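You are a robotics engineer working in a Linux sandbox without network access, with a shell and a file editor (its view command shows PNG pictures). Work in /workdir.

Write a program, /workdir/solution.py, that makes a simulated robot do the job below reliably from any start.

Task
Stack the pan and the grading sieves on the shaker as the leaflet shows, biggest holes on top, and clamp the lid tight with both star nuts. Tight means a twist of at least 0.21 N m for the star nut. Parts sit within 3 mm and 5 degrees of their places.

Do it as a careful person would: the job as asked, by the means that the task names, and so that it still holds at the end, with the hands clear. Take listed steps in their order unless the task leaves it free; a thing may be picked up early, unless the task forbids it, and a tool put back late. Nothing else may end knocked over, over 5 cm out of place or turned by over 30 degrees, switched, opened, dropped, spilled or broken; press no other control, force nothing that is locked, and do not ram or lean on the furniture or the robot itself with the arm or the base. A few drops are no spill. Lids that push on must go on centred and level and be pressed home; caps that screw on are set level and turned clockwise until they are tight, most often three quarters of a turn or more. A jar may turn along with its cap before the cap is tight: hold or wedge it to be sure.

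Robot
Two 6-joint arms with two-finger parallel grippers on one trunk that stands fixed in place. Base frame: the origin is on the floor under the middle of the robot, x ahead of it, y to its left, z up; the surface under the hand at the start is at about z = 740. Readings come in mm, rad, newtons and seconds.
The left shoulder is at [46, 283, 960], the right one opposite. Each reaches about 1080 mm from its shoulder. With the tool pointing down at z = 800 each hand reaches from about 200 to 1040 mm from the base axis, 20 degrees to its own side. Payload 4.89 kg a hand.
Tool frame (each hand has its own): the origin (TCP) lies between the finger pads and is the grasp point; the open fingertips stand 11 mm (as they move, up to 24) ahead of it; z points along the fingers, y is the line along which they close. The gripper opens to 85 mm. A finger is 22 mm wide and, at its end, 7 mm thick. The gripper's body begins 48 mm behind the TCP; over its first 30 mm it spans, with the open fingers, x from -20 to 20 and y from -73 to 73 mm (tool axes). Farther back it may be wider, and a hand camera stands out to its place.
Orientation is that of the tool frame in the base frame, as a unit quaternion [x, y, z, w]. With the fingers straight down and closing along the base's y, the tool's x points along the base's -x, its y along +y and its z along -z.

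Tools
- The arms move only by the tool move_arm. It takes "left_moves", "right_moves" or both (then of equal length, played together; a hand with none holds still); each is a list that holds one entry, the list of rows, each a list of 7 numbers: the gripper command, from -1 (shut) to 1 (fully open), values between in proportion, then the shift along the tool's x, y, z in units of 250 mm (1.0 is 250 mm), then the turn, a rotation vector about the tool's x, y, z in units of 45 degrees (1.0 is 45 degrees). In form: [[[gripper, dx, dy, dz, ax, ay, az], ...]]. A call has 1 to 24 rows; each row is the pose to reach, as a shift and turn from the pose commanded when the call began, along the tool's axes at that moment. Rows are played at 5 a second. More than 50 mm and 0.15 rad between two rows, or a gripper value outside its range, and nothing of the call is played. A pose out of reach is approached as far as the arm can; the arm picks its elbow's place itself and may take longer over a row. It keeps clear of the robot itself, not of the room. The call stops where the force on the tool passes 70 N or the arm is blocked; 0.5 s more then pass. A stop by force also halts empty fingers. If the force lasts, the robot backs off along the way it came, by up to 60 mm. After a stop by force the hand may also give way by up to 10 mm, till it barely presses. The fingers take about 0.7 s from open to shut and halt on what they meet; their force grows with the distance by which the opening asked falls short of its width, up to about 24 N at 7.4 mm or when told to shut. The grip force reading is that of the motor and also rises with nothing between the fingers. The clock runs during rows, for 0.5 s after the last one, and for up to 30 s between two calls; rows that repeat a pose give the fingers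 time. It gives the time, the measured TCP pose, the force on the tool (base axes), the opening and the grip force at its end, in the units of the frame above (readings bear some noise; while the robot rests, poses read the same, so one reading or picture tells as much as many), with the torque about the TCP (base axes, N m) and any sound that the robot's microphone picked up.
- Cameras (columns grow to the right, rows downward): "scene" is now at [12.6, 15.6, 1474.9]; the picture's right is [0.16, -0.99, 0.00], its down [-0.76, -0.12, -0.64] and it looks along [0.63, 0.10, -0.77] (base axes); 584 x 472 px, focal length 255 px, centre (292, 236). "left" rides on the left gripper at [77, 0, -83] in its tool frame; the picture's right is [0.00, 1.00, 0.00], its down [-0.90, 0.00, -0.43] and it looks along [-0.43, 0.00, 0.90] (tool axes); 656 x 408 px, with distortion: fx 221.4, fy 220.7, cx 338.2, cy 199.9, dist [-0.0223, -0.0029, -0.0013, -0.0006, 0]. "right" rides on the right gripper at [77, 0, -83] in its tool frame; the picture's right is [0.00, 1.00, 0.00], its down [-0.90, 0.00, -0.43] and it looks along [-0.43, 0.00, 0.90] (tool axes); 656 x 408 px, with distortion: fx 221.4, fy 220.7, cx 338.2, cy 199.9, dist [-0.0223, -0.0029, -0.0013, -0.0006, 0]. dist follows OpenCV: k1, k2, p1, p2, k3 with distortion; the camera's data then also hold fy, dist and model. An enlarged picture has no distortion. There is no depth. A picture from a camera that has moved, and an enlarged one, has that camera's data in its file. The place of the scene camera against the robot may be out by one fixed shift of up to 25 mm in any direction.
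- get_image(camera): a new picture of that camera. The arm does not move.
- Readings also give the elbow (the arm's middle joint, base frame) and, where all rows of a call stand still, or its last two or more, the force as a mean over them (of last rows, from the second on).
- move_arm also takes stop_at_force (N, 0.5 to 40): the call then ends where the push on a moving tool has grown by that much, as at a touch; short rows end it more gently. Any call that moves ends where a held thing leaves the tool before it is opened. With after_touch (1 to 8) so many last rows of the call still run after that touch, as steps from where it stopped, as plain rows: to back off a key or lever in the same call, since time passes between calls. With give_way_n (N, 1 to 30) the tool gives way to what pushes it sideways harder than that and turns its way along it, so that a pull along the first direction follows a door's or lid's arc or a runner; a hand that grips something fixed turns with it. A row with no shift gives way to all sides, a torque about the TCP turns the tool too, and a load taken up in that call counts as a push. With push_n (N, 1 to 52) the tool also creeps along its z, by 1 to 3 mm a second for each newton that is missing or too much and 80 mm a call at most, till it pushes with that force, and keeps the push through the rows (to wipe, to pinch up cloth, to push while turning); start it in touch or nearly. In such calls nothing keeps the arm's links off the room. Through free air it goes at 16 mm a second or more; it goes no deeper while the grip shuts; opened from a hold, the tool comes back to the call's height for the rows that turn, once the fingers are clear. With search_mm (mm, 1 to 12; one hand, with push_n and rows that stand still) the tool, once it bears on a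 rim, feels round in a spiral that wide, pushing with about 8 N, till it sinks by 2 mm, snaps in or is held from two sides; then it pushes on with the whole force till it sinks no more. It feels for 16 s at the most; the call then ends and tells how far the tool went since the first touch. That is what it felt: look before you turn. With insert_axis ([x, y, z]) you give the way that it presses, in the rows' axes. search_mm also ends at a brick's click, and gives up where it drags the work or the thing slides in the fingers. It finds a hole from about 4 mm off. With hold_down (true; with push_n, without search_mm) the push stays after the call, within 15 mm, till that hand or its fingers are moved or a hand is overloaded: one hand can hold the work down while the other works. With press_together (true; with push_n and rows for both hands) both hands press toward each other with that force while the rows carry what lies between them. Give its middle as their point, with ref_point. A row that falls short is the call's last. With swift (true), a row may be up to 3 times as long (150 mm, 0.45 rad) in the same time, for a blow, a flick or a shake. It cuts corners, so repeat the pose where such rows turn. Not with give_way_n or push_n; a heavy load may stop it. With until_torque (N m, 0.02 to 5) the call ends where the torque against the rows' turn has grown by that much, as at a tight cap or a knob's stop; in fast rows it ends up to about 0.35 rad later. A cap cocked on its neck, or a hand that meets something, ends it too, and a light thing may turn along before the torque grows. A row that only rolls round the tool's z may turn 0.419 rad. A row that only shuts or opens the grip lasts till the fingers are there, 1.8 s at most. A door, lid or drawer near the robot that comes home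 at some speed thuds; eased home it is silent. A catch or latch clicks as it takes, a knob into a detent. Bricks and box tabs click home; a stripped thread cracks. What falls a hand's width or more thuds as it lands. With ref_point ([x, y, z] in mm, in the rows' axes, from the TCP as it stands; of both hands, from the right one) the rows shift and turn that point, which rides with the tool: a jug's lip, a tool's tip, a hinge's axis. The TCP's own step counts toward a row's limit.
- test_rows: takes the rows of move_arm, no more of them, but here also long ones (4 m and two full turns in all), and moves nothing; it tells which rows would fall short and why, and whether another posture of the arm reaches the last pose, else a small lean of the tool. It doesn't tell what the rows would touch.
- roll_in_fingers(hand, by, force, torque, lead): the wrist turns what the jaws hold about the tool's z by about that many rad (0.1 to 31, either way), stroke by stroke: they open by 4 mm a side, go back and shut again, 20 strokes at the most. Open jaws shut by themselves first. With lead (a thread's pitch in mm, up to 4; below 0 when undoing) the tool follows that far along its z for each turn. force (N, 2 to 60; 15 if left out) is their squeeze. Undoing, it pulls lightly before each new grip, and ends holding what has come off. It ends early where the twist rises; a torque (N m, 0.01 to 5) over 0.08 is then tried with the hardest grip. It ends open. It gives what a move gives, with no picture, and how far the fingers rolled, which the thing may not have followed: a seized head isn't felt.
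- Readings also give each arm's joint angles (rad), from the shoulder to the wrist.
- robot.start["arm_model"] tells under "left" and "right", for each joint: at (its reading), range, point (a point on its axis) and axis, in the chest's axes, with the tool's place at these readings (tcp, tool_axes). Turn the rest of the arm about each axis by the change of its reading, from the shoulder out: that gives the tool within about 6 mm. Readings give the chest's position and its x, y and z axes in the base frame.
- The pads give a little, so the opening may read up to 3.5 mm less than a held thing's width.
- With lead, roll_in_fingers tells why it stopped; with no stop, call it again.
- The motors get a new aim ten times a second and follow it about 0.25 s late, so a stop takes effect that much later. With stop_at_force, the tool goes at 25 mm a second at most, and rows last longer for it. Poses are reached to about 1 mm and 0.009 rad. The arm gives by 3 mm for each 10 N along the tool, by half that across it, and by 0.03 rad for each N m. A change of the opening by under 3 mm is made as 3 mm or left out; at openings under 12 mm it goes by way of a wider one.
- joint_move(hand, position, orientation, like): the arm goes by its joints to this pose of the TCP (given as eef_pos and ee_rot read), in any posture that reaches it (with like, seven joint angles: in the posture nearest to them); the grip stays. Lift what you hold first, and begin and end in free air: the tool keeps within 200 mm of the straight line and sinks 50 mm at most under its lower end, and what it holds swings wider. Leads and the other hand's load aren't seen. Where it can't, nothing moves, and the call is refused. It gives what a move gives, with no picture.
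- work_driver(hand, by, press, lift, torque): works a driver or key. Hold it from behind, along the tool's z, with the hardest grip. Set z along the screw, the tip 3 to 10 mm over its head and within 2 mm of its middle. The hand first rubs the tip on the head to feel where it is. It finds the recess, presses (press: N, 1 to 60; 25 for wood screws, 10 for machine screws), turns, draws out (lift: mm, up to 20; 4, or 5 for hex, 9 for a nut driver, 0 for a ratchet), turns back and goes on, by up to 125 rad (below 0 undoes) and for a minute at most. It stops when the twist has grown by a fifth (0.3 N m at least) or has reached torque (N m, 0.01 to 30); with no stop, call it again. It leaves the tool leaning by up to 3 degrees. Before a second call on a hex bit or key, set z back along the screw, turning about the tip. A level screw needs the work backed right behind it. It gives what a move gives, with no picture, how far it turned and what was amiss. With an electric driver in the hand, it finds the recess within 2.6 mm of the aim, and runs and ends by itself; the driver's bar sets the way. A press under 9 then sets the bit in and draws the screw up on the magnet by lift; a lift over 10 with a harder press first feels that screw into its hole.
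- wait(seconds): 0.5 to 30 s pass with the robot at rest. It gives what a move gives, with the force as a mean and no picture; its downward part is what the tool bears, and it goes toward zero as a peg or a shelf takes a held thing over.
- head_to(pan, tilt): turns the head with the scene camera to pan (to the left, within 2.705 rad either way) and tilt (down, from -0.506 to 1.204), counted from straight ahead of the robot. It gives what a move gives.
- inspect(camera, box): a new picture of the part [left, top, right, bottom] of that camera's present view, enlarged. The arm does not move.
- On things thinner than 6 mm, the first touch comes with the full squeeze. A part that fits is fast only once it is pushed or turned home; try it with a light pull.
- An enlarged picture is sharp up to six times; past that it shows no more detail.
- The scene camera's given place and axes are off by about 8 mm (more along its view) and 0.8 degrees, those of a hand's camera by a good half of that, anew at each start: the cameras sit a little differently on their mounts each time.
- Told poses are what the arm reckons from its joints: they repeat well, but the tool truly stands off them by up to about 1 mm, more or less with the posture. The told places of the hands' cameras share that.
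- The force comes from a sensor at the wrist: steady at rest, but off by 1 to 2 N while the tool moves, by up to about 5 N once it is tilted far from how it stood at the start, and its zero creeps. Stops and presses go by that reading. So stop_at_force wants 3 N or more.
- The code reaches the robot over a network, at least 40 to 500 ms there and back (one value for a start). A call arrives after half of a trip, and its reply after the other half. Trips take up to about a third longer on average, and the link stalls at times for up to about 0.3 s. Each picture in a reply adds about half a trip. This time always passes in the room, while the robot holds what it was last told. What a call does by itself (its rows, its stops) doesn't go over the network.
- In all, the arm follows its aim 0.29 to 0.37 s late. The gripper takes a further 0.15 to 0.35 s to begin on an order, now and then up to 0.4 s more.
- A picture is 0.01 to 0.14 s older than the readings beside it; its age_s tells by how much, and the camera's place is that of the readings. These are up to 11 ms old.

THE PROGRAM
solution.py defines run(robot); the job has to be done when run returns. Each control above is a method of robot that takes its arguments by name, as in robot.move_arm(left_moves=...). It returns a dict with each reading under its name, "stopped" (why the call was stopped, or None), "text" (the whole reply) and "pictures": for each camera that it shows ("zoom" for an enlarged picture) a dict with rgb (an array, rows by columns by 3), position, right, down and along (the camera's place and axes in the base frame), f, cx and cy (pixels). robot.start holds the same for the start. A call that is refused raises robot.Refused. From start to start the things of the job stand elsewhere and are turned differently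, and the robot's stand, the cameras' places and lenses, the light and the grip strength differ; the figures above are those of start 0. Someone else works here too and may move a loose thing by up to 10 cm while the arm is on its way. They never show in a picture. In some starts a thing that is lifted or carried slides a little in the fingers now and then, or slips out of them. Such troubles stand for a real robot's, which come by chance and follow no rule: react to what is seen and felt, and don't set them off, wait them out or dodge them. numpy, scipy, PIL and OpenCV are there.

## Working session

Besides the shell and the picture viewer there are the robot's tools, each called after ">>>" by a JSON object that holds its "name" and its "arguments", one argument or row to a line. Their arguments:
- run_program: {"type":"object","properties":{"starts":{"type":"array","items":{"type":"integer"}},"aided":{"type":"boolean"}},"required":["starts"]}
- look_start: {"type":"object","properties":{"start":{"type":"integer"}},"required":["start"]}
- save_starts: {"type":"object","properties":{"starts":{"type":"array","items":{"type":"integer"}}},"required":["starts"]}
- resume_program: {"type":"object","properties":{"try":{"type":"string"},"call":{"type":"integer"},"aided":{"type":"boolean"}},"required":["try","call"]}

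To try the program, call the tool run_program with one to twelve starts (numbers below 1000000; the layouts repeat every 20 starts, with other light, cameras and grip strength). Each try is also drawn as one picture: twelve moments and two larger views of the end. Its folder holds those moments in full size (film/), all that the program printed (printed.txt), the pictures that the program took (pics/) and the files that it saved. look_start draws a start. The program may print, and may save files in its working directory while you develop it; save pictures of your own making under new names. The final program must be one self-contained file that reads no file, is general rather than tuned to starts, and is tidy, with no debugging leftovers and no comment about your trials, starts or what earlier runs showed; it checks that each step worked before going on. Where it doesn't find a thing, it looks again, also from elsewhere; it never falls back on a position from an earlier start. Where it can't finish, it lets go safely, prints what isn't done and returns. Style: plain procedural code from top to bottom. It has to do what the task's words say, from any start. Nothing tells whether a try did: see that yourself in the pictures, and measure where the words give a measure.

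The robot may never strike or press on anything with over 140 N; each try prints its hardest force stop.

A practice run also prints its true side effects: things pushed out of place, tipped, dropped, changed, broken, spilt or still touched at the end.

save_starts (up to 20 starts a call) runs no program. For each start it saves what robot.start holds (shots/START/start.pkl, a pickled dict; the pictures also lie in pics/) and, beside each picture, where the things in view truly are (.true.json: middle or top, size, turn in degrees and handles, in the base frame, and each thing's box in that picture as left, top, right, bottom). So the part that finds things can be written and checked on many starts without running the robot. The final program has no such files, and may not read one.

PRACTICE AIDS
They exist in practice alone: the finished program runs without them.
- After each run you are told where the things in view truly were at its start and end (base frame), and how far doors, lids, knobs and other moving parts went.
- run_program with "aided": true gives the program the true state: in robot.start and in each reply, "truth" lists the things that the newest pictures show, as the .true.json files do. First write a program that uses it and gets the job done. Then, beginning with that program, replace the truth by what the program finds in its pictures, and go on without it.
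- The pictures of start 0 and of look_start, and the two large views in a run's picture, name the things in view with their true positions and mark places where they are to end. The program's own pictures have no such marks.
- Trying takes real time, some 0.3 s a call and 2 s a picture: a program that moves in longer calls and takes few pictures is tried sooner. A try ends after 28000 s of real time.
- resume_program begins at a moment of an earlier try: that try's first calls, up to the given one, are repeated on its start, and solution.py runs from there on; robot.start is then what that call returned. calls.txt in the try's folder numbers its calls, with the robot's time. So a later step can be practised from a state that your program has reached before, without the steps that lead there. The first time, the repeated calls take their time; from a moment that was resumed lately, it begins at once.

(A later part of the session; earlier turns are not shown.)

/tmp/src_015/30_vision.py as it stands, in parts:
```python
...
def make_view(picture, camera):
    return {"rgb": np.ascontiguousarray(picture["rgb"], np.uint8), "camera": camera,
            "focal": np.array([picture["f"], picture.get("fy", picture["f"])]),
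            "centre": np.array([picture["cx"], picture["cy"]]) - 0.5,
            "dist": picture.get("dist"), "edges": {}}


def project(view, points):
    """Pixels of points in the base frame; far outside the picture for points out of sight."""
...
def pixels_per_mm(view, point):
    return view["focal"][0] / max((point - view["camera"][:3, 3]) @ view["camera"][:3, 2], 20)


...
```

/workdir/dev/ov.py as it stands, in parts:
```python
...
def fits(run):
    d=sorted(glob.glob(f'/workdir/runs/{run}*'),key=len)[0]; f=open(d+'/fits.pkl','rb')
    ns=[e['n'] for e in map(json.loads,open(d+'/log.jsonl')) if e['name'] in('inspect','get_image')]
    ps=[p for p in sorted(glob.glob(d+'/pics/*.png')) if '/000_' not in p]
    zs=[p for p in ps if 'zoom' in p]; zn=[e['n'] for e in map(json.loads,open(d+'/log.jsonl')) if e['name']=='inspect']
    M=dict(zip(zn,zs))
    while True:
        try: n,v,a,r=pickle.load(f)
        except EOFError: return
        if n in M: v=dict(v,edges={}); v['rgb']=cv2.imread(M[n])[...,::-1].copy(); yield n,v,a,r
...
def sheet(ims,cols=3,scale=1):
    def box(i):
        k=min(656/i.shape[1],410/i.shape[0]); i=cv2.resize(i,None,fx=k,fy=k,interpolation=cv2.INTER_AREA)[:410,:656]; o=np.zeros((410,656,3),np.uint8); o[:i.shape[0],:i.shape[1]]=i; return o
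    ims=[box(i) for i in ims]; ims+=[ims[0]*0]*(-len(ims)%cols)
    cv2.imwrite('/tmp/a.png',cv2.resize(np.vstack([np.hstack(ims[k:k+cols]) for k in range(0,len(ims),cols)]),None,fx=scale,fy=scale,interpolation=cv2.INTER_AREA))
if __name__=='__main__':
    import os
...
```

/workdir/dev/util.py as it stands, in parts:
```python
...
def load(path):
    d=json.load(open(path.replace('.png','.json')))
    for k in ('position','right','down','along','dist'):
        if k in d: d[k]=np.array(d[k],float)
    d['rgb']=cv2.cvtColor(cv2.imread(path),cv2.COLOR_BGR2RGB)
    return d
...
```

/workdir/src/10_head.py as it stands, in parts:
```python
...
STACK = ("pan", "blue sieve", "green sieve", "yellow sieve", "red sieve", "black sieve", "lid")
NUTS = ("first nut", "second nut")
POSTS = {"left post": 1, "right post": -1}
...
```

>>> {"name": "run_program", "arguments": {
  "starts": [0,2,3,5,6,8,10,11,12,13,17,21],
  "aided": true
}}

```text
start 0: the program ran to its end; ended at 649 s after 352 calls; force stops 0; side effects: none; picture: runs/017_start0/film.png
truly, at the start (base frame, mm): catch pan middle [524.0, -284.0, 757.0], turned 66.0 degrees; grading sieve middle [818.0, 119.0, 757.0], turned 83.0 degrees; grading sieve middle [563.0, -63.0, 757.0], turned 108.0 degrees; grading sieve middle [378.0, 386.0, 757.0], turned 173.0 degrees; grading sieve middle [732.0, -218.0, 757.0], turned 21.0 degrees; grading sieve middle [506.0, 179.0, 757.0], turned 75.0 degrees; clamp lid middle [723.0, 331.0, 760.0], turned -17.0 degrees; star nut middle [809.0, -45.0, 750.0], turned -9.0 degrees; star nut middle [827.0, 9.0, 750.0], turned -97.0 degrees
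truly, at the end (base frame, mm): catch pan middle [670.0, 90.0, 801.0], turned 112.0 degrees; grading sieve middle [671.0, 89.0, 829.0], turned -22.0 degrees; grading sieve middle [670.0, 89.0, 857.0], turned 137.0 degrees; grading sieve middle [490.0, 148.0, 791.0], turned 122.0 degrees; grading sieve middle [507.0, 178.0, 757.0], turned 75.0 degrees; clamp lid middle [723.0, 331.0, 760.0], turned -17.0 degrees; star nut middle [1135.0, 106.0, 754.0], turned 0.0 degrees; star nut middle [628.0, 154.0, 800.0], turned 119.0 degrees; leaflet middle [976.0, 408.0, 873.0], turned -90.0 degrees
stack: RuntimeError('no hand can take the yellow sieve where it lies')
nuts: _Skip()
nuts: _Skip()
real 663 s, cpu 38 s

start 2: the program ran to its end; ended at 599 s after 283 calls; force stops 0; side effects: grade nut on the floor; grade nut on the floor; picture: runs/017_start2/film.png
truly, at the start (base frame, mm): catch pan middle [606.0, -312.0, 757.0], turned -173.0 degrees; grading sieve middle [902.0, 135.0, 757.0], turned -131.0 degrees; grading sieve middle [816.0, -169.0, 757.0], turned 73.0 degrees; grading sieve middle [614.0, 317.0, 757.0], turned -155.0 degrees; grading sieve middle [897.0, -331.0, 757.0], turned 74.0 degrees; grading sieve middle [580.0, 174.0, 757.0], turned 174.0 degrees; clamp lid middle [839.0, 456.0, 760.0], turned -140.0 degrees; star nut middle [764.0, 225.0, 750.0], turned 123.0 degrees; star nut middle [609.0, 81.0, 750.0], turned 85.0 degrees
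truly, at the end (base frame, mm): catch pan middle [770.0, 40.0, 801.0], turned -126.0 degrees; grading sieve middle [758.0, 232.0, 757.0], turned -84.0 degrees; grading sieve middle [817.0, -171.0, 757.0], turned 73.0 degrees; grading sieve middle [614.0, 317.0, 757.0], turned -155.0 degrees; grading sieve middle [897.0, -331.0, 757.0], turned 74.0 degrees; grading sieve middle [580.0, 174.0, 757.0], turned 174.0 degrees; clamp lid middle [839.0, 456.0, 760.0], turned -140.0 degrees; star nut middle [151.0, -388.0, 16.0], turned 152.0 degrees; star nut middle [704.0, -1340.0, 16.0], turned 117.0 degrees
stack: RuntimeError('the blue sieve cannot be found')
nuts: _Skip()
nuts: _Skip()
real 560 s, cpu 28 s

start 3: the program ran to its end; ended at 415 s after 261 calls; force stops 0; side effects: none; picture: runs/017_start3/film.png
truly, at the start (base frame, mm): catch pan middle [587.0, -323.0, 757.0], turned -89.0 degrees; grading sieve middle [1015.0, -21.0, 757.0], turned -124.0 degrees; grading sieve middle [689.0, -167.0, 757.0], turned -34.0 degrees; grading sieve middle [720.0, 391.0, 757.0], turned -2.0 degrees; grading sieve middle [916.0, -414.0, 757.0], turned 73.0 degrees; grading sieve middle [734.0, 245.0, 757.0], turned -125.0 degrees; clamp lid middle [926.0, 381.0, 760.0], turned -14.0 degrees; star nut middle [896.0, -109.0, 750.0], turned 75.0 degrees; star nut middle [828.0, -206.0, 750.0], turned 143.0 degrees
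truly, at the end (base frame, mm): 
nuts: _Skip()
nuts: _Skip()
real 495 s, cpu 37 s

start 5: the program ran to its end; ended at 529 s after 293 calls; force stops 0; side effects: none; picture: runs/017_start5/film.png
truly, at the start (base frame, mm): catch pan middle [523.0, -321.0, 757.0], turned 167.0 degrees; grading sieve middle [819.0, 61.0, 757.0], turned 155.0 degrees; grading sieve middle [479.0, -36.0, 757.0], turned -147.0 degrees; grading sieve middle [413.0, 343.0, 757.0], turned 166.0 degrees; grading sieve middle [682.0, -398.0, 757.0], turned -10.0 degrees; grading sieve middle [514.0, 183.0, 757.0], turned -71.0 degrees; clamp lid middle [704.0, 369.0, 760.0], turned 18.0 degrees; star nut middle [746.0, -121.0, 750.0], turned 139.0 degrees; star nut middle [817.0, -68.0, 750.0], turned 54.0 degrees
truly, at the end (base frame, mm): 
nuts: _Skip()
nuts: _Skip()
real 616 s, cpu 37 s

start 6: the program ran to its end; ended at 587 s after 387 calls; force stops 0; side effects: none; picture: runs/017_start6/film.png
truly, at the start (base frame, mm): catch pan middle [480.0, -463.0, 757.0], turned -91.0 degrees; grading sieve middle [472.0, -63.0, 757.0], turned 77.0 degrees; grading sieve middle [494.0, -209.0, 757.0], turned -161.0 degrees; grading sieve middle [631.0, 327.0, 757.0], turned 174.0 degrees; grading sieve middle [802.0, -396.0, 757.0], turned 67.0 degrees; grading sieve middle [508.0, 84.0, 757.0], turned -82.0 degrees; clamp lid middle [772.0, 171.0, 760.0], turned 79.0 degrees; star nut middle [797.0, -277.0, 750.0], turned -1.0 degrees; star nut middle [625.0, -309.0, 750.0], turned 128.0 degrees
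truly, at the end (base frame, mm): 
nuts: _Skip()
nuts: _Skip()
real 699 s, cpu 45 s

start 8: the program ran to its end; ended at 1177 s after 774 calls; force stops 0; side effects: none; picture: runs/017_start8/film.png
truly, at the start (base frame, mm): catch pan middle [564.0, -285.0, 757.0], turned 121.0 degrees; grading sieve middle [685.0, 283.0, 757.0], turned -144.0 degrees; grading sieve middle [724.0, -115.0, 757.0], turned 100.0 degrees; grading sieve middle [485.0, 481.0, 757.0], turned -18.0 degrees; grading sieve middle [818.0, -272.0, 757.0], turned -145.0 degrees; grading sieve middle [505.0, 267.0, 757.0], turned -140.0 degrees; clamp lid middle [761.0, 445.0, 760.0], turned -17.0 degrees; star nut middle [861.0, 37.0, 750.0], turned 147.0 degrees; star nut middle [776.0, 0.0, 750.0], turned 1.0 degrees
truly, at the end (base frame, mm): catch pan middle [670.0, 89.0, 801.0], turned 175.0 degrees; grading sieve middle [670.0, 89.0, 829.0], turned -145.0 degrees; grading sieve middle [670.0, 89.0, 857.0], turned 100.0 degrees; grading sieve middle [670.0, 89.0, 885.0], turned -63.0 degrees; grading sieve middle [670.0, 88.0, 913.0], turned -145.0 degrees; grading sieve middle [670.0, 88.0, 941.0], turned -170.0 degrees; clamp lid middle [670.0, 89.0, 973.0], turned -90.0 degrees; star nut middle [359.0, 136.0, 755.0], turned 165.0 degrees
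nuts: _Skip()
real 1349 s, cpu 53 s

start 10: the program ran to its end; ended at 479 s after 264 calls; force stops 0; side effects: none; picture: runs/017_start10/film.png
truly, at the start (base frame, mm): catch pan middle [502.0, -252.0, 757.0], turned 15.0 degrees; grading sieve middle [862.0, -77.0, 757.0], turned -142.0 degrees; grading sieve middle [482.0, -1.0, 757.0], turned 102.0 degrees; grading sieve middle [561.0, 388.0, 757.0], turned 28.0 degrees; grading sieve middle [909.0, -254.0, 757.0], turned 114.0 degrees; grading sieve middle [576.0, 155.0, 757.0], turned 74.0 degrees; clamp lid middle [867.0, 391.0, 760.0], turned -3.0 degrees; star nut middle [718.0, -77.0, 750.0], turned 145.0 degrees; star nut middle [630.0, -176.0, 750.0], turned 52.0 degrees
truly, at the end (base frame, mm): 
nuts: _Skip()
nuts: _Skip()
real 562 s, cpu 37 s

start 11: the program ran to its end; ended at 598 s after 392 calls; force stops 0; side effects: grade nut on the floor; grade nut on the floor; picture: runs/017_start11/film.png
truly, at the start (base frame, mm): catch pan middle [608.0, -300.0, 757.0], turned -59.0 degrees; grading sieve middle [525.0, 100.0, 757.0], turned -27.0 degrees; grading sieve middle [538.0, -62.0, 757.0], turned 38.0 degrees; grading sieve middle [457.0, 365.0, 757.0], turned -175.0 degrees; grading sieve middle [799.0, -163.0, 757.0], turned -86.0 degrees; grading sieve middle [886.0, 147.0, 757.0], turned 177.0 degrees; clamp lid middle [773.0, 465.0, 760.0], turned 75.0 degrees; star nut middle [646.0, -154.0, 750.0], turned 175.0 degrees
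truly, at the end (base frame, mm): catch pan middle [720.0, 89.0, 801.0], turned 3.0 degrees; grading sieve middle [721.0, 90.0, 829.0], turned -40.0 degrees; grading sieve middle [721.0, 90.0, 857.0], turned 70.0 degrees; grading sieve middle [721.0, 91.0, 885.0], turned 142.0 degrees; grading sieve middle [721.0, 91.0, 913.0], turned -38.0 degrees; grading sieve middle [721.0, 90.0, 941.0], turned 116.0 degrees; clamp lid middle [721.0, 89.0, 973.0], turned 90.0 degrees; star nut middle [-463.0, -2307.0, 16.0], turned 68.0 degrees
nuts: _Skip()
nuts: _Skip()
real 709 s, cpu 44 s

start 12: the program ran to its end; ended at 711 s after 327 calls; force stops 0; side effects: none; picture: runs/017_start12/film.png
truly, at the start (base frame, mm): catch pan middle [669.0, -362.0, 757.0], turned -118.0 degrees; grading sieve middle [818.0, -24.0, 757.0], turned 39.0 degrees; grading sieve middle [506.0, 37.0, 757.0], turned -148.0 degrees; grading sieve middle [505.0, 379.0, 757.0], turned 63.0 degrees; grading sieve middle [514.0, -168.0, 757.0], turned 87.0 degrees; grading sieve middle [523.0, 239.0, 757.0], turned 91.0 degrees; clamp lid middle [714.0, 322.0, 760.0], turned 176.0 degrees; star nut middle [797.0, -245.0, 750.0], turned 123.0 degrees; star nut middle [621.0, -130.0, 750.0], turned -142.0 degrees
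truly, at the end (base frame, mm): 
stack: RuntimeError('no hand can take the pan where it lies')
nuts: _Skip()
nuts: _Skip()
real 644 s, cpu 38 s

start 13: the program ran to its end; ended at 552 s after 251 calls; force stops 0; side effects: grade nut on the floor; picture: runs/017_start13/film.png
truly, at the start (base frame, mm): catch pan middle [611.0, -412.0, 757.0], turned 1.0 degrees; grading sieve middle [855.0, 204.0, 757.0], turned -123.0 degrees; grading sieve middle [563.0, -223.0, 757.0], turned 1.0 degrees; grading sieve middle [525.0, 256.0, 757.0], turned -80.0 degrees; grading sieve middle [909.0, -257.0, 757.0], turned -167.0 degrees; grading sieve middle [685.0, 168.0, 757.0], turned -19.0 degrees; clamp lid middle [826.0, 410.0, 760.0], turned -105.0 degrees; star nut middle [897.0, -21.0, 750.0], turned 113.0 degrees; star nut middle [633.0, -58.0, 750.0], turned -52.0 degrees
truly, at the end (base frame, mm): catch pan middle [770.0, -10.0, 801.0], turned -35.0 degrees; grading sieve middle [769.0, -11.0, 829.0], turned -107.0 degrees; grading sieve middle [632.0, -62.0, 757.0], turned 29.0 degrees; grading sieve middle [525.0, 256.0, 757.0], turned -80.0 degrees; grading sieve middle [909.0, -257.0, 757.0], turned -167.0 degrees; grading sieve middle [685.0, 168.0, 757.0], turned -19.0 degrees; clamp lid middle [826.0, 410.0, 760.0], turned -105.0 degrees; star nut middle [780.0, -21.0, 832.0], turned 77.0 degrees; star nut middle [520.0, 496.0, 16.0], turned 58.0 degrees
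stack: RuntimeError('the green sieve cannot be found')
nuts: _Skip()
nuts: _Skip()
real 508 s, cpu 26 s

start 17: the program ran to its end; ended at 1154 s after 650 calls; force stops 0; side effects: none; picture: runs/017_start17/film.png
truly, at the start (base frame, mm): catch pan middle [420.0, -290.0, 757.0], turned -86.0 degrees; grading sieve middle [728.0, 231.0, 757.0], turned 40.0 degrees; grading sieve middle [424.0, -89.0, 757.0], turned -121.0 degrees; grading sieve middle [533.0, 415.0, 757.0], turned -174.0 degrees; grading sieve middle [623.0, -307.0, 757.0], turned -155.0 degrees; grading sieve middle [537.0, 229.0, 757.0], turned 30.0 degrees; clamp lid middle [710.0, 408.0, 760.0], turned -31.0 degrees; star nut middle [805.0, 29.0, 750.0], turned 68.0 degrees; star nut middle [760.0, -69.0, 750.0], turned -26.0 degrees
truly, at the end (base frame, mm): catch pan middle [619.0, 39.0, 804.0], turned -41.0 degrees; grading sieve middle [728.0, 231.0, 757.0], turned 40.0 degrees; grading sieve middle [424.0, -89.0, 757.0], turned -121.0 degrees; grading sieve middle [533.0, 415.0, 757.0], turned -174.0 degrees; grading sieve middle [623.0, -307.0, 757.0], turned -155.0 degrees; grading sieve middle [537.0, 229.0, 757.0], turned 30.0 degrees; clamp lid middle [710.0, 408.0, 760.0], turned -31.0 degrees; star nut middle [1086.0, 83.0, 754.0], turned -48.0 degrees; star nut middle [1072.0, -228.0, 756.0], turned 174.0 degrees; lot tin middle [994.0, -265.0, 777.0], turned -81.0 degrees; lot tin middle [980.0, -380.0, 777.0], turned -92.0 degrees; lot tin middle [1000.0, -500.0, 777.0], turned -102.0 degrees
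stack: RuntimeError('no hand can take the pan where it lies')
nuts: _Skip()
real 1013 s, cpu 45 s

start 21: the program ran to its end; ended at 602 s after 292 calls; force stops 0; side effects: none; picture: runs/017_start21/film.png
truly, at the start (base frame, mm): catch pan middle [709.0, -103.0, 757.0], turned 56.0 degrees; grading sieve middle [785.0, 357.0, 757.0], turned -167.0 degrees; grading sieve middle [538.0, -91.0, 757.0], turned -29.0 degrees; grading sieve middle [646.0, 518.0, 757.0], turned 19.0 degrees; grading sieve middle [879.0, -147.0, 757.0], turned 140.0 degrees; grading sieve middle [516.0, 304.0, 757.0], turned -124.0 degrees; clamp lid middle [806.0, 544.0, 760.0], turned -75.0 degrees; star nut middle [856.0, 261.0, 750.0], turned -108.0 degrees; star nut middle [856.0, 131.0, 750.0], turned -47.0 degrees
truly, at the end (base frame, mm): 
nuts: _Skip()
nuts: _Skip()
real 657 s, cpu 43 s
```

```bash
cd /workdir; for d in runs/017*; do echo == $d; grep -hE "DROP|PLACED|NOGRASP|NOPLACE" $d/trace.txt | sed -E "s/^ *[0-9.]+ //; s/ +/ /g; s/\.0//g; s/first nut/nut/; s/'//g" | cut -c1-130; done
```

```text
== runs/017_start0
#95 DROP yellow sieve 5 10 [496.2, 76.8, 930.6] []
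#227 DROP nut 4 12 [675.9, -2.4, 1072.5] []
#239 NOGRASP
#256 DROP nut 10 13 [610.2, 159.3, 1026.7] [( nut, [1135, 106, 754], 107)]
#278 DROP nut 5 8 [609.9, 160.3, 1025.8] [( nut, [1135, 106, 754], 107), ( nut, [529, 55, 756], 90)]
#350 NOGRASP
== runs/017_start10
#72 DROP blue sieve 2 13 [712.5, -133.9, 878.1] []
#169 DROP black sieve 0 6 [586.2, 78.6, 952.8] []
#226 DROP nut 5 9 [709.3, 18.8, 1025.5] []
== runs/017_start11
#115 DROP yellow sieve 1 10 [495, 195.6, 888.3] []
#131 DROP yellow sieve 3 7 [547.7, 103.8, 932] []
#166 DROP red sieve 5 11 [548.5, 64.7, 940.2] []
#256 DROP nut 12 14 [661.6, 160.7, 1027] []
#277 DROP nut 4 13 [587.4, 56, 963] []
#301 PLACED 2.1199683743354854 [-1.6, -0.1, 2.4] [([618, 208, 820], 180, [809, 830])]
#317 PLACED -0.5800316256645601 [-1.2, 0.1, 2.2] [([464, 242, 823], 90, [803, 843])]
#331 DROP nut 1 9 [579.9, 192.3, 945.5] []
#355 PLACED 1.719968374335508 [2.8, 1.1, 1.3] [([467, 241, 820], 180, [810, 830])]
#372 PLACED -0.9800316256645374 [0.1, 0.4, 2.3] [([546, 87, 820], 90, [799, 842])]
#386 DROP nut 4 10 [639.9, 124.8, 1009.1] []
== runs/017_start12
#43 DROP pan 3 11 [543, -91.1, 845.8] []
#57 DROP pan 4 10 [510.4, -4.5, 847.5] [( pan, [619, -168, 768], 14), ( nut, [618, -117, 752], 14)]
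#77 DROP pan 5 7 [496.7, 25.9, 848.1] [( pan, [561, -52, 779], 33)]
#289 DROP nut 4 15 [687.4, -38.1, 1044.3] []
== runs/017_start13
#43 DROP pan 2 10 [587.7, -156, 847] []
#108 DROP green sieve 3 7 [597.5, -23.7, 902.8] []
#176 DROP nut 4 11 [772.4, 30.4, 1073.9] [(ieve, [640, -59, 767], 13), ( nut, [683, -24, 752], 13)]
#188 NOGRASP
#220 DROP nut 1 9 [689, -20.9, 931.4] [( nut, [780, -21, 832], 45)]
#245 DROP nut 1 7 [701.9, 50.2, 988.8] [( nut, [780, -21, 832], 45)]
== runs/017_start17
#43 DROP pan 7 9 [448, 26.7, 848.4] []
#59 DROP pan 5 7 [571.2, 25.7, 848.3] []
#341 DROP nut 2 13 [689, 1.6, 1006.8] []
#363 DROP nut 1 13 [674.1, 101.4, 1010.1] [( nut, [708, 139, 756], 90)]
#375 NOGRASP
#392 DROP nut 3 12 [693.2, -60.9, 1054.6] [( nut, [1086, 83, 754], 74)]
== runs/017_start2
#69 DROP blue sieve 5 14 [665.2, 190, 900.7] []
#256 DROP nut 7 14 [717.4, 52.4, 1020.8] []
#277 DROP nut 4 8 [710.3, -29.7, 1025.2] []
== runs/017_start21
#61 DROP blue sieve 3 11 [592.3, 266.4, 882.8] []
#77 DROP blue sieve 0 10 [582.6, 290.8, 856.8] []
#158 DROP red sieve 5 14 [570.3, 34.9, 949.7] []
#177 DROP red sieve 7 11 [545.3, 139.1, 958.6] []
#254 DROP nut 0 15 [827.2, 233.5, 950.2] []
== runs/017_start3
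#152 DROP lid 5 15 [702.7, 151.8, 964.2] []
#168 DROP lid 2 11 [672.2, 161.6, 934.9] []
#184 DROP lid 1 7 [695, 66.6, 988.8] []
#223 DROP nut 3 11 [800.1, -122.1, 938.8] []
== runs/017_start5
#60 DROP blue sieve 13 17 [496.2, 29.5, 876.1] []
#127 DROP red sieve 10 14 [494.5, 26.5, 958.2] []
#201 DROP nut 10 15 [610.8, 110.4, 1027.1] []
#225 PLACED 1.7879074726531599 [-3.6, -3.2, -0.8] [([746, -121, 750], 0, [740, 760]), ([677, 87, 1049], 180, [1039, 1060])]
#241 PLACED -1.3120925273468629 [-3.6, -3.1, -1] [([746, -121, 750], 0, [740, 760]), ([495, 196, 825], 90, [809, 842])]
#255 DROP nut 0 8 [549.9, 149.8, 931.7] []
== runs/017_start6
#95 DROP yellow sieve 6 12 [506.3, -7.2, 923.1] []
#158 DROP black sieve 2 7 [594.3, -60.3, 987.6] []
#195 DROP lid 1 14 [700.8, 152.3, 934.3] []
#211 DROP lid 5 14 [533.4, 74.6, 966.1] []
#250 DROP nut 5 15 [574.2, -181, 1011.1] []
#272 DROP nut 3 10 [627.7, -196.9, 986] [( nut, [646, -263, 756], 90)]
#294 DROP nut 6 13 [604.1, -75, 1031.1] []
#318 PLACED 1019176678789563 [0.5, -1, 1.5] [([505, 486, 821], 180, [811, 831]), ([623, -311, 750], 0, [740, 760])]
#335 PLACED -0.898082332121021 [1.6, 0.8, 2.2] [([481, -63, 822], 90, [802, 843]), ([623, -311, 750], 0, [740, 760])]
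#349 DROP nut 4 8 [608.5, -129.9, 1025.7] []
== runs/017_start8
#61 DROP blue sieve 6 9 [497, 101.3, 875.6] []
#79 DROP blue sieve 1 7 [596.1, 76, 877.7] []
#112 DROP blue sieve 2 7 [620.8, 76.9, 875.6] []
#132 DROP pan 8 11 [504.2, -135.7, 843.7] [( pan, [670, 88, 804], 4)]
#290 DROP nut 9 13 [610.1, 18.5, 1025.9] []
#316 DROP nut 11 14 [609, 157.5, 1026] []
```

```bash
cd /workdir; cat > dev/drops.py <<'E'
import json,glob,sys,re,numpy as np
for d in sorted(sum([glob.glob(f'/workdir/runs/{a}*') for a in sys.argv[1:]],[])):
    L=[json.loads(l) for l in open(d+'/log.jsonl')]; T=open(d+'/trace.txt').read(); out=[]
    sh=np.array(re.findall(r'shaker <\[ *([-\d.]+) +([-\d.]+)',T)[0],float)
    for m in re.finditer(r'#(\d+) +DROP ([a-z ]+) \d+ \d+ (\[.*?\])',T):
        n=int(m[1]); p=np.array(json.loads(m[3])); A=[t for t in L[n-3]['r']['truth'] if 'tilt' in t and 'leaf' not in t['name'] and 'tin' not in t['name']]; B=[t for t in L[min(n+2,len(L)-1)]['r']['truth'] if 'tilt' in t and 'leaf' not in t['name'] and 'tin' not in t['name']]
        new=[t for t in B if all(np.abs(np.subtract(t['centre'],a['centre'])).max()>2 for a in A)]
        out.append('#%d %s (%d,%d,%d) > %s'%(n,m[2][-3:],*(p[:2]-sh),p[2],' & '.join('%s(%d,%d,%d)t%d'%(t['name'][-3:],*(t['centre'][:2]-sh),t['centre'][2],t['tilt']) for t in new) if B else 'BLANK'))
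    print(d.split('/')[-1]+':','; '.join(out))
E
python3 dev/drops.py 017
```

```text
017_start0: #95 eve (-174,-12,930) > eve(-180,58,791)t0; #227 nut (5,-91,1072) > nut(464,16,754)t107; #256 nut (-60,70,1026) > nut(-141,-34,756)t90; #278 nut (-60,71,1025) > nut(-60,84,800)t90
017_start10: #72 eve (-57,-223,878) > eve(-105,-222,757)t0 & nut(-184,-267,750)t0; #169 eve (-183,-10,952) > eve(-174,44,757)t0; #226 nut (-60,-70,1025) > BLANK
017_start11: #115 eve (-225,106,888) > eve(-229,207,757)t0; #131 eve (-172,14,932) > eve(-241,117,757)t0; #166 eve (-172,-24,940) > eve(-132,-81,757)t0; #256 nut (-58,71,1027) > nut(-1395,551,16)t90; #277 nut (-133,-33,963) > nut(-103,118,750)t180; #331 nut (-140,102,945) > nut(-253,150,750)t180; #386 nut (-80,35,1009) > nut(-1095,-2173,16)t90
017_start12: #43 pan (-126,-130,845) > pan(-50,-207,768)t14 & nut(-51,-156,752)t14; #57 pan (-159,-44,847) > pan(-109,-92,779)t32; #77 pan (-173,-13,848) > pan(-140,-5,791)t0; #289 nut (17,-77,1044) > BLANK
017_start13: #43 pan (-182,-145,847) > pan(-128,-248,776)t26; #108 eve (-172,-13,902) > eve(-130,-48,767)t13 & nut(-87,-13,752)t13; #176 nut (2,41,1073) > nut(9,-10,832)t45; #220 nut (-81,-10,931) > nut(-90,27,750)t0; #245 nut (-68,60,988) > nut(-250,506,16)t90
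017_start17: #43 pan (-173,-12,848) > pan(-132,1,757)t0; #59 pan (-50,-13,848) > pan(-2,0,804)t3; #341 nut (67,-37,1006) > nut(86,99,756)t90; #363 nut (52,62,1010) > nut(464,43,754)t74; #392 nut (71,-100,1054) > nut(450,-267,756)t90
017_start2: #69 eve (-104,150,900) > eve(12,187,770)t16 & nut(49,193,752)t16; #256 nut (-52,13,1020) > nut(-617,-428,16)t90; #277 nut (-59,-69,1025) > nut(-42,-1424,16)t90
017_start21: #61 eve (-128,126,882) > eve(-103,185,757)t0; #77 eve (-137,151,856) > eve(-103,182,757)t0 & eve(-209,162,757)t0; #158 eve (-150,-104,949) > eve(8,-216,757)t0; #177 eve (-175,0,958) > eve(-133,-19,757)t0; #254 nut (106,94,950) > BLANK
017_start3: #152 lid (-117,112,964) > lid(-52,182,760)t0; #168 lid (-148,122,934) > lid(-124,137,760)t0; #184 lid (-125,27,988) > lid(-125,64,760)t0; #223 nut (-20,-161,938) > BLANK
017_start5: #60 eve (-174,-10,876) > eve(-148,22,757)t0; #127 eve (-175,-13,958) > eve(-135,-34,757)t0; #201 nut (-59,70,1027) > nut(6,46,980)t180; #255 nut (-120,109,931) > BLANK
017_start6: #95 eve (-164,53,923) > eve(-314,77,792)t90; #158 eve (-76,0,987) > eve(-127,29,757)t0; #195 lid (30,212,934) > lid(113,240,760)t0; #211 lid (-137,135,966) > lid(-163,122,760)t0; #250 nut (-96,-120,1011) > nut(-24,-202,756)t90; #272 nut (-42,-136,986) > nut(-3,-142,750)t0; #294 nut (-66,-14,1031) > nut(-164,546,750)t180; #349 nut (-62,-69,1025) > BLANK
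017_start8: #61 eve (-172,12,875) > eve(-150,4,757)t0; #79 eve (-73,-13,877) > eve(-175,17,757)t0; #112 eve (-48,-12,875) > pan(0,-1,804)t4 & eve(-155,-5,757)t0; #132 pan (-165,-224,843) > pan(-119,-246,757)t0; #290 nut (-59,-70,1025) > nut(-558,41,61)t90; #316 nut (-60,68,1026) > nut(-318,48,756)t90
```

```bash
cd /workdir; f() { echo == $1; awk -v n="#$2" '$2==n{f=1} f&&!/travel|assign \(\) -> \(\) /{print; c++} c>'$3'{exit}' runs/017_start$1/trace.txt | sed -E 's/^ *[0-9.]+ //; s/ +/ /g' | cut -c1-170; }; f 0 95 16; f 12 77 18; f 13 108 9; f 2 69 9; f 17 59 14; f 6 95 16; f 8 112 18
```

```text
== 0
#95 DROP yellow sieve 5 10 [496.2, 76.8, 930.6] []
#95 > put_down ( left)
#98 assign () -> (yellow sieve) [('yellow sieve', 0.53)] 
#99 fit_thing (yellow sieve) -> (<[577.9 108.7 739.6] y-2.7 t0.1> 0.06) TRUE [507.0, 178.0] [740.0, 774.0] y75.0 t0 
#99 fit_thing (yellow sieve) -> (<[568.9 111.4 768.6] y-17.0 t67.5> 0.65) TRUE [490.0, 148.0] [774.0, 808.0] y122.0 t0 
#99 locate ( left yellow sieve) -> True cpu 1.2
#99 put_down ( left) -> None cpu 1.2
#99 bring_in ( yellow sieve) -> (left None) cpu 1.9
#101 fit_thing (green sieve) -> (<[669.9 88.6 840.6] y30.0 t0.2> 0.82) TRUE [670.0, 89.0] [840.0, 874.0] y137.0 t0 
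#101 sits_right ( left green sieve) -> True 
#101 > bring_in ( yellow sieve)
#101 best_grasp ( yellow sieve) -> (inf None None) 
#101 > search ( yellow sieve)
#112 assign () -> (yellow sieve) [('yellow sieve', 1.09)] 
#112 search ( yellow sieve) -> None 
#112 best_grasp ( yellow sieve) -> (30.85 left <[423.7 119. 774.8] y105.0 t0.0>) 
#114 assign () -> (yellow sieve) [('yellow sieve', 0.62)] 
== 12
#77 DROP pan 5 7 [496.7, 25.9, 848.1] [(' pan', [561.0, -52.0, 779.0], 33)]
#77 > put_down ( right)
#80 assign () -> (red sieve) [('red sieve', 0.72), ('pan', 0.18)] 
#80 locate ( right pan) -> False 
#80 > search ( pan)
#100 assign () -> (pan) [('pan', 0.81)] 
#100 search ( pan) -> None cpu 1.3
#100 put_down ( right) -> None cpu 1.5
#100 bring_in ( pan) -> (right None) cpu 3.9
#100 > bring_in ( pan)
#100 best_grasp ( pan) -> (31.94 right <[551. 126.4 775.6] y-90.0 t0.0>) 
#102 assign () -> (black sieve) [('black sieve', 0.55), ('pan', 0.26)] 
#102 locate ( right pan) -> False 
#102 > search ( pan)
#122 assign () -> (pan) [('pan', 0.84)] 
#122 search ( pan) -> None cpu 1.3
#122 best_grasp ( pan) -> (39.31 left <[812. 195.4 775.6] y-90.0 t0.0>) 
#125 locate ( left pan) -> False 
#125 > search ( pan)
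== 13
#108 DROP green sieve 3 7 [597.5, -23.7, 902.8] []
#108 > put_down ( left)
#111 assign () -> (black sieve) [('green sieve', 0.8), ('black sieve', 0.4)] 
#111 locate ( left green sieve) -> False 
#111 > search ( green sieve)
#131 assign () -> (green sieve) [('green sieve', 1.09)] 
#131 search ( green sieve) -> None 
#131 put_down ( left) -> None cpu 1.0
#131 bring_in ( green sieve) -> (left None) cpu 1.7
#134 fit_thing (blue sieve) -> (<[770. -10.9 813.6] y15.0 t0.1> 0.78) TRUE [770.0, -11.0] [812.0, 846.0] y-107.0 t0 
== 2
#69 DROP blue sieve 5 14 [665.2, 190.0, 900.7] []
#69 > put_down ( left)
#72 assign () -> (yellow sieve black sieve second nut) [('blue sieve', 0.39), ('black sieve', 0.62), ('second nut', 0.53), ('yellow sieve', 0.88)] 
#72 locate ( left blue sieve) -> False 
#72 > search ( blue sieve)
#75 assign () -> (blue sieve) [('blue sieve', 0.6)] 
#75 search ( blue sieve) -> None 
#75 put_down ( left) -> None 
#75 bring_in ( blue sieve) -> (left None) cpu 1.1
#77 fit_thing (pan) -> (<[769. 39.8 784.3] y45.1 t0.2> 0.82) TRUE [770.0, 40.0] [784.0, 818.0] y-126.0 t0 
== 17
#59 DROP pan 5 7 [571.2, 25.7, 848.3] []
#59 > put_down ( right)
#62 assign () -> (first nut) [('second nut', 0.62), ('first nut', 0.63), ('pan', 0.1)] 
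#62 locate ( right pan) -> False 
#62 > search ( pan)
#82 assign () -> (pan) [('pan', 0.87)] 
#82 search ( pan) -> None cpu 1.4
#82 put_down ( right) -> None cpu 1.5
#82 bring_in ( pan) -> (right None) cpu 3.0
#82 > bring_in ( pan)
#82 best_grasp ( pan) -> (51.32 left <[ 253.8 -381.4 775.5] y0.0 t0.0>) 
#84 ! text ['left hand out of reach, approached as far as the arm can: row 17 (row 17: the arm would meet the other arm; short by 31.0 mm and 0.0 rad)', "left joints allo
#84 > search ( pan)
#104 assign () -> (pan) [('pan', 0.85)] 
#104 search ( pan) -> None cpu 1.3
== 6
#95 DROP yellow sieve 6 12 [506.3, -7.2, 923.1] []
#95 > put_down ( left)
#98 assign () -> (black sieve yellow sieve) [('black sieve', 0.6), ('yellow sieve', 0.16)] 
#99 fit_thing (yellow sieve) -> (<[430.2 19.8 741.7] y-0.0 t0.1> 0.09) TRUE [356.0, 17.0] [737.0, 847.0] y-19.0 t90 
#99 fit_thing (yellow sieve) -> (<[438.7 27.9 718. ] y-15.6 t54.1> 0.12) TRUE [508.0, 84.0] [740.0, 774.0] y-82.0 t0 
#99 locate ( left yellow sieve) -> True cpu 1.2
#99 put_down ( left) -> None cpu 1.2
#99 bring_in ( yellow sieve) -> (left None) cpu 2.0
#101 fit_thing (green sieve) -> (<[669.3 -60.5 842.4] y29.8 t0.2> 0.78) TRUE [669.0, -61.0] [840.0, 874.0] y-130.0 t0 
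#101 sits_right ( left green sieve) -> True 
#101 > bring_in ( yellow sieve)
#101 best_grasp ( yellow sieve) -> (19.52 left <[392.5 -15.8 775.3] y-45.0 t0.0>) 
#103 assign () -> (black sieve yellow sieve) [('black sieve', 0.81), ('yellow sieve', 0.29)] 
#104 fit_thing (yellow sieve) -> (<[311.2 73.6 741.6] y0.0 t0.1> 0.12) TRUE [339.0, 23.0] [729.0, 855.0] y161.0 t90 
#104 fit_thing (yellow sieve) -> (<[313.3 87.6 706. ] y2.4 t9.2> 0.16) TRUE [339.0, 23.0] [729.0, 855.0] y161.0 t90 
#104 locate ( left yellow sieve) -> True 
#104 best_grasp ( yellow sieve) -> (15.25 left <[288.8 24.3 775.3] y-30.0 t0.0>) 
== 8
#112 DROP blue sieve 2 7 [620.8, 76.9, 875.6] []
#112 > put_down ( left)
#115 assign () -> (green sieve first nut second nut) [('green sieve', 0.71), ('blue sieve', 0.12), ('second nut', 0.67), ('first nut', 0.71)] 
#115 locate ( left blue sieve) -> False 
#115 > search ( blue sieve)
#118 assign () -> (blue sieve) [('blue sieve', 0.92)] 
#118 search ( blue sieve) -> None 
#118 put_down ( left) -> None 
#118 bring_in ( blue sieve) -> (left None) cpu 1.3
#120 fit_thing (pan) -> (<[668.7 86.8 787.8] y60.3 t3.6> 0.80) TRUE [670.0, 88.0] [784.0, 825.0] y-172.0 t4 
#122 fit_thing (pan) -> (<[669.9 86.9 788.4] y60.2 t3.8> 0.63) TRUE [670.0, 88.0] [784.0, 825.0] y-172.0 t4 
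#122 fit_thing (pan) -> (<[670. 87.7 789.5] y60.7 t3.0> 0.58) TRUE [670.0, 88.0] [784.0, 825.0] y-172.0 t4 
#122 sits_right ( left pan) -> False cpu 1.8
#122 best_grasp ( pan) -> (18.55 left <[620.4 75.8 823.5] y-74.7 t3.6>) 
#124 assign () -> (blue sieve green sieve pan first nut second nut) [('green sieve', 0.67), ('second nut', 0.58), ('blue sieve', 0.74), ('pan', 0.16), ('first nut', 0.62)
#125 fit_thing (pan) -> (<[669.1 85.9 787.7] y59.7 t0.9> 0.49) TRUE [670.0, 88.0] [784.0, 825.0] y-172.0 t4 
#125 fit_thing (pan) -> (<[669.2 86.7 787.4] y58.6 t4.2> 0.76) TRUE [670.0, 88.0] [784.0, 825.0] y-172.0 t4 
#125 locate ( left pan) -> True cpu 1.2
#125 best_grasp ( pan) -> (8.84 left <[620.5 77.5 823. ] y-76.4 t4.2>) 
```

```bash
cd /workdir/dev; cat > nutset.py <<'E'
from ov import *
def pics_of(d):
    L=[json.loads(l) for l in open(d+'/log.jsonl')]
    ns=[e['n'] for e in L if e['name'] in('inspect','get_image')]
    ps=sorted([p for p in glob.glob(d+'/pics/*.png') if '/000_' not in p],key=lambda p:int(os.path.basename(p).split('_')[0]))
    return L,dict(zip(ns,ps))
def nutshots():
    for d in sorted(glob.glob('/workdir/runs/017*')):
        L,M=pics_of(d); f=open(d+'/nuts.pkl','rb')
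        while True:
            try: n,tag,t,axis,v,sh,things=pickle.load(f)
            except EOFError: break
            if n not in M: continue
            v=dict(v,edges={},rgb=cv2.imread(M[n])[...,::-1].copy())
            w=dict(make_view(load(M[n-1]),None),tool=v['tool'],width=v['width']); w['camera']=v['camera']
            yield d.split('_start')[-1]+'#%d'%n,tag,t,axis,v,w,sh,things
if __name__=='__main__':
    ims=[]
    for id,tag,t,axis,v,w,sh,th in nutshots():
        if tag in sys.argv[1:] and t['tilt']>20 and v['dist'] is None:
            im=(255*(v['rgb'][...,::-1]/255.)**.7).astype(np.uint8); c=project(v,np.array(t['centre'],float)); r=int(30*pixels_per_mm(v,np.array(t['centre'])))
            im=cv2.resize(cv2.getRectSubPix(im,(2*r,2*r),tuple(c.tolist())),(180,180),interpolation=cv2.INTER_AREA); cv2.putText(im,'%s %s t%d'%(id,tag,t['tilt']),(2,12),0,.42,(255,0,0),1); ims.append(im)
    ims+=[ims[0]*0]*(-len(ims)%9); cv2.imwrite('/tmp/a.png',np.vstack([np.hstack(ims[k:k+9]) for k in range(0,len(ims),9)])); print(len(ims))
E
python3 nutset.py near held drop over
```

```text
144
```

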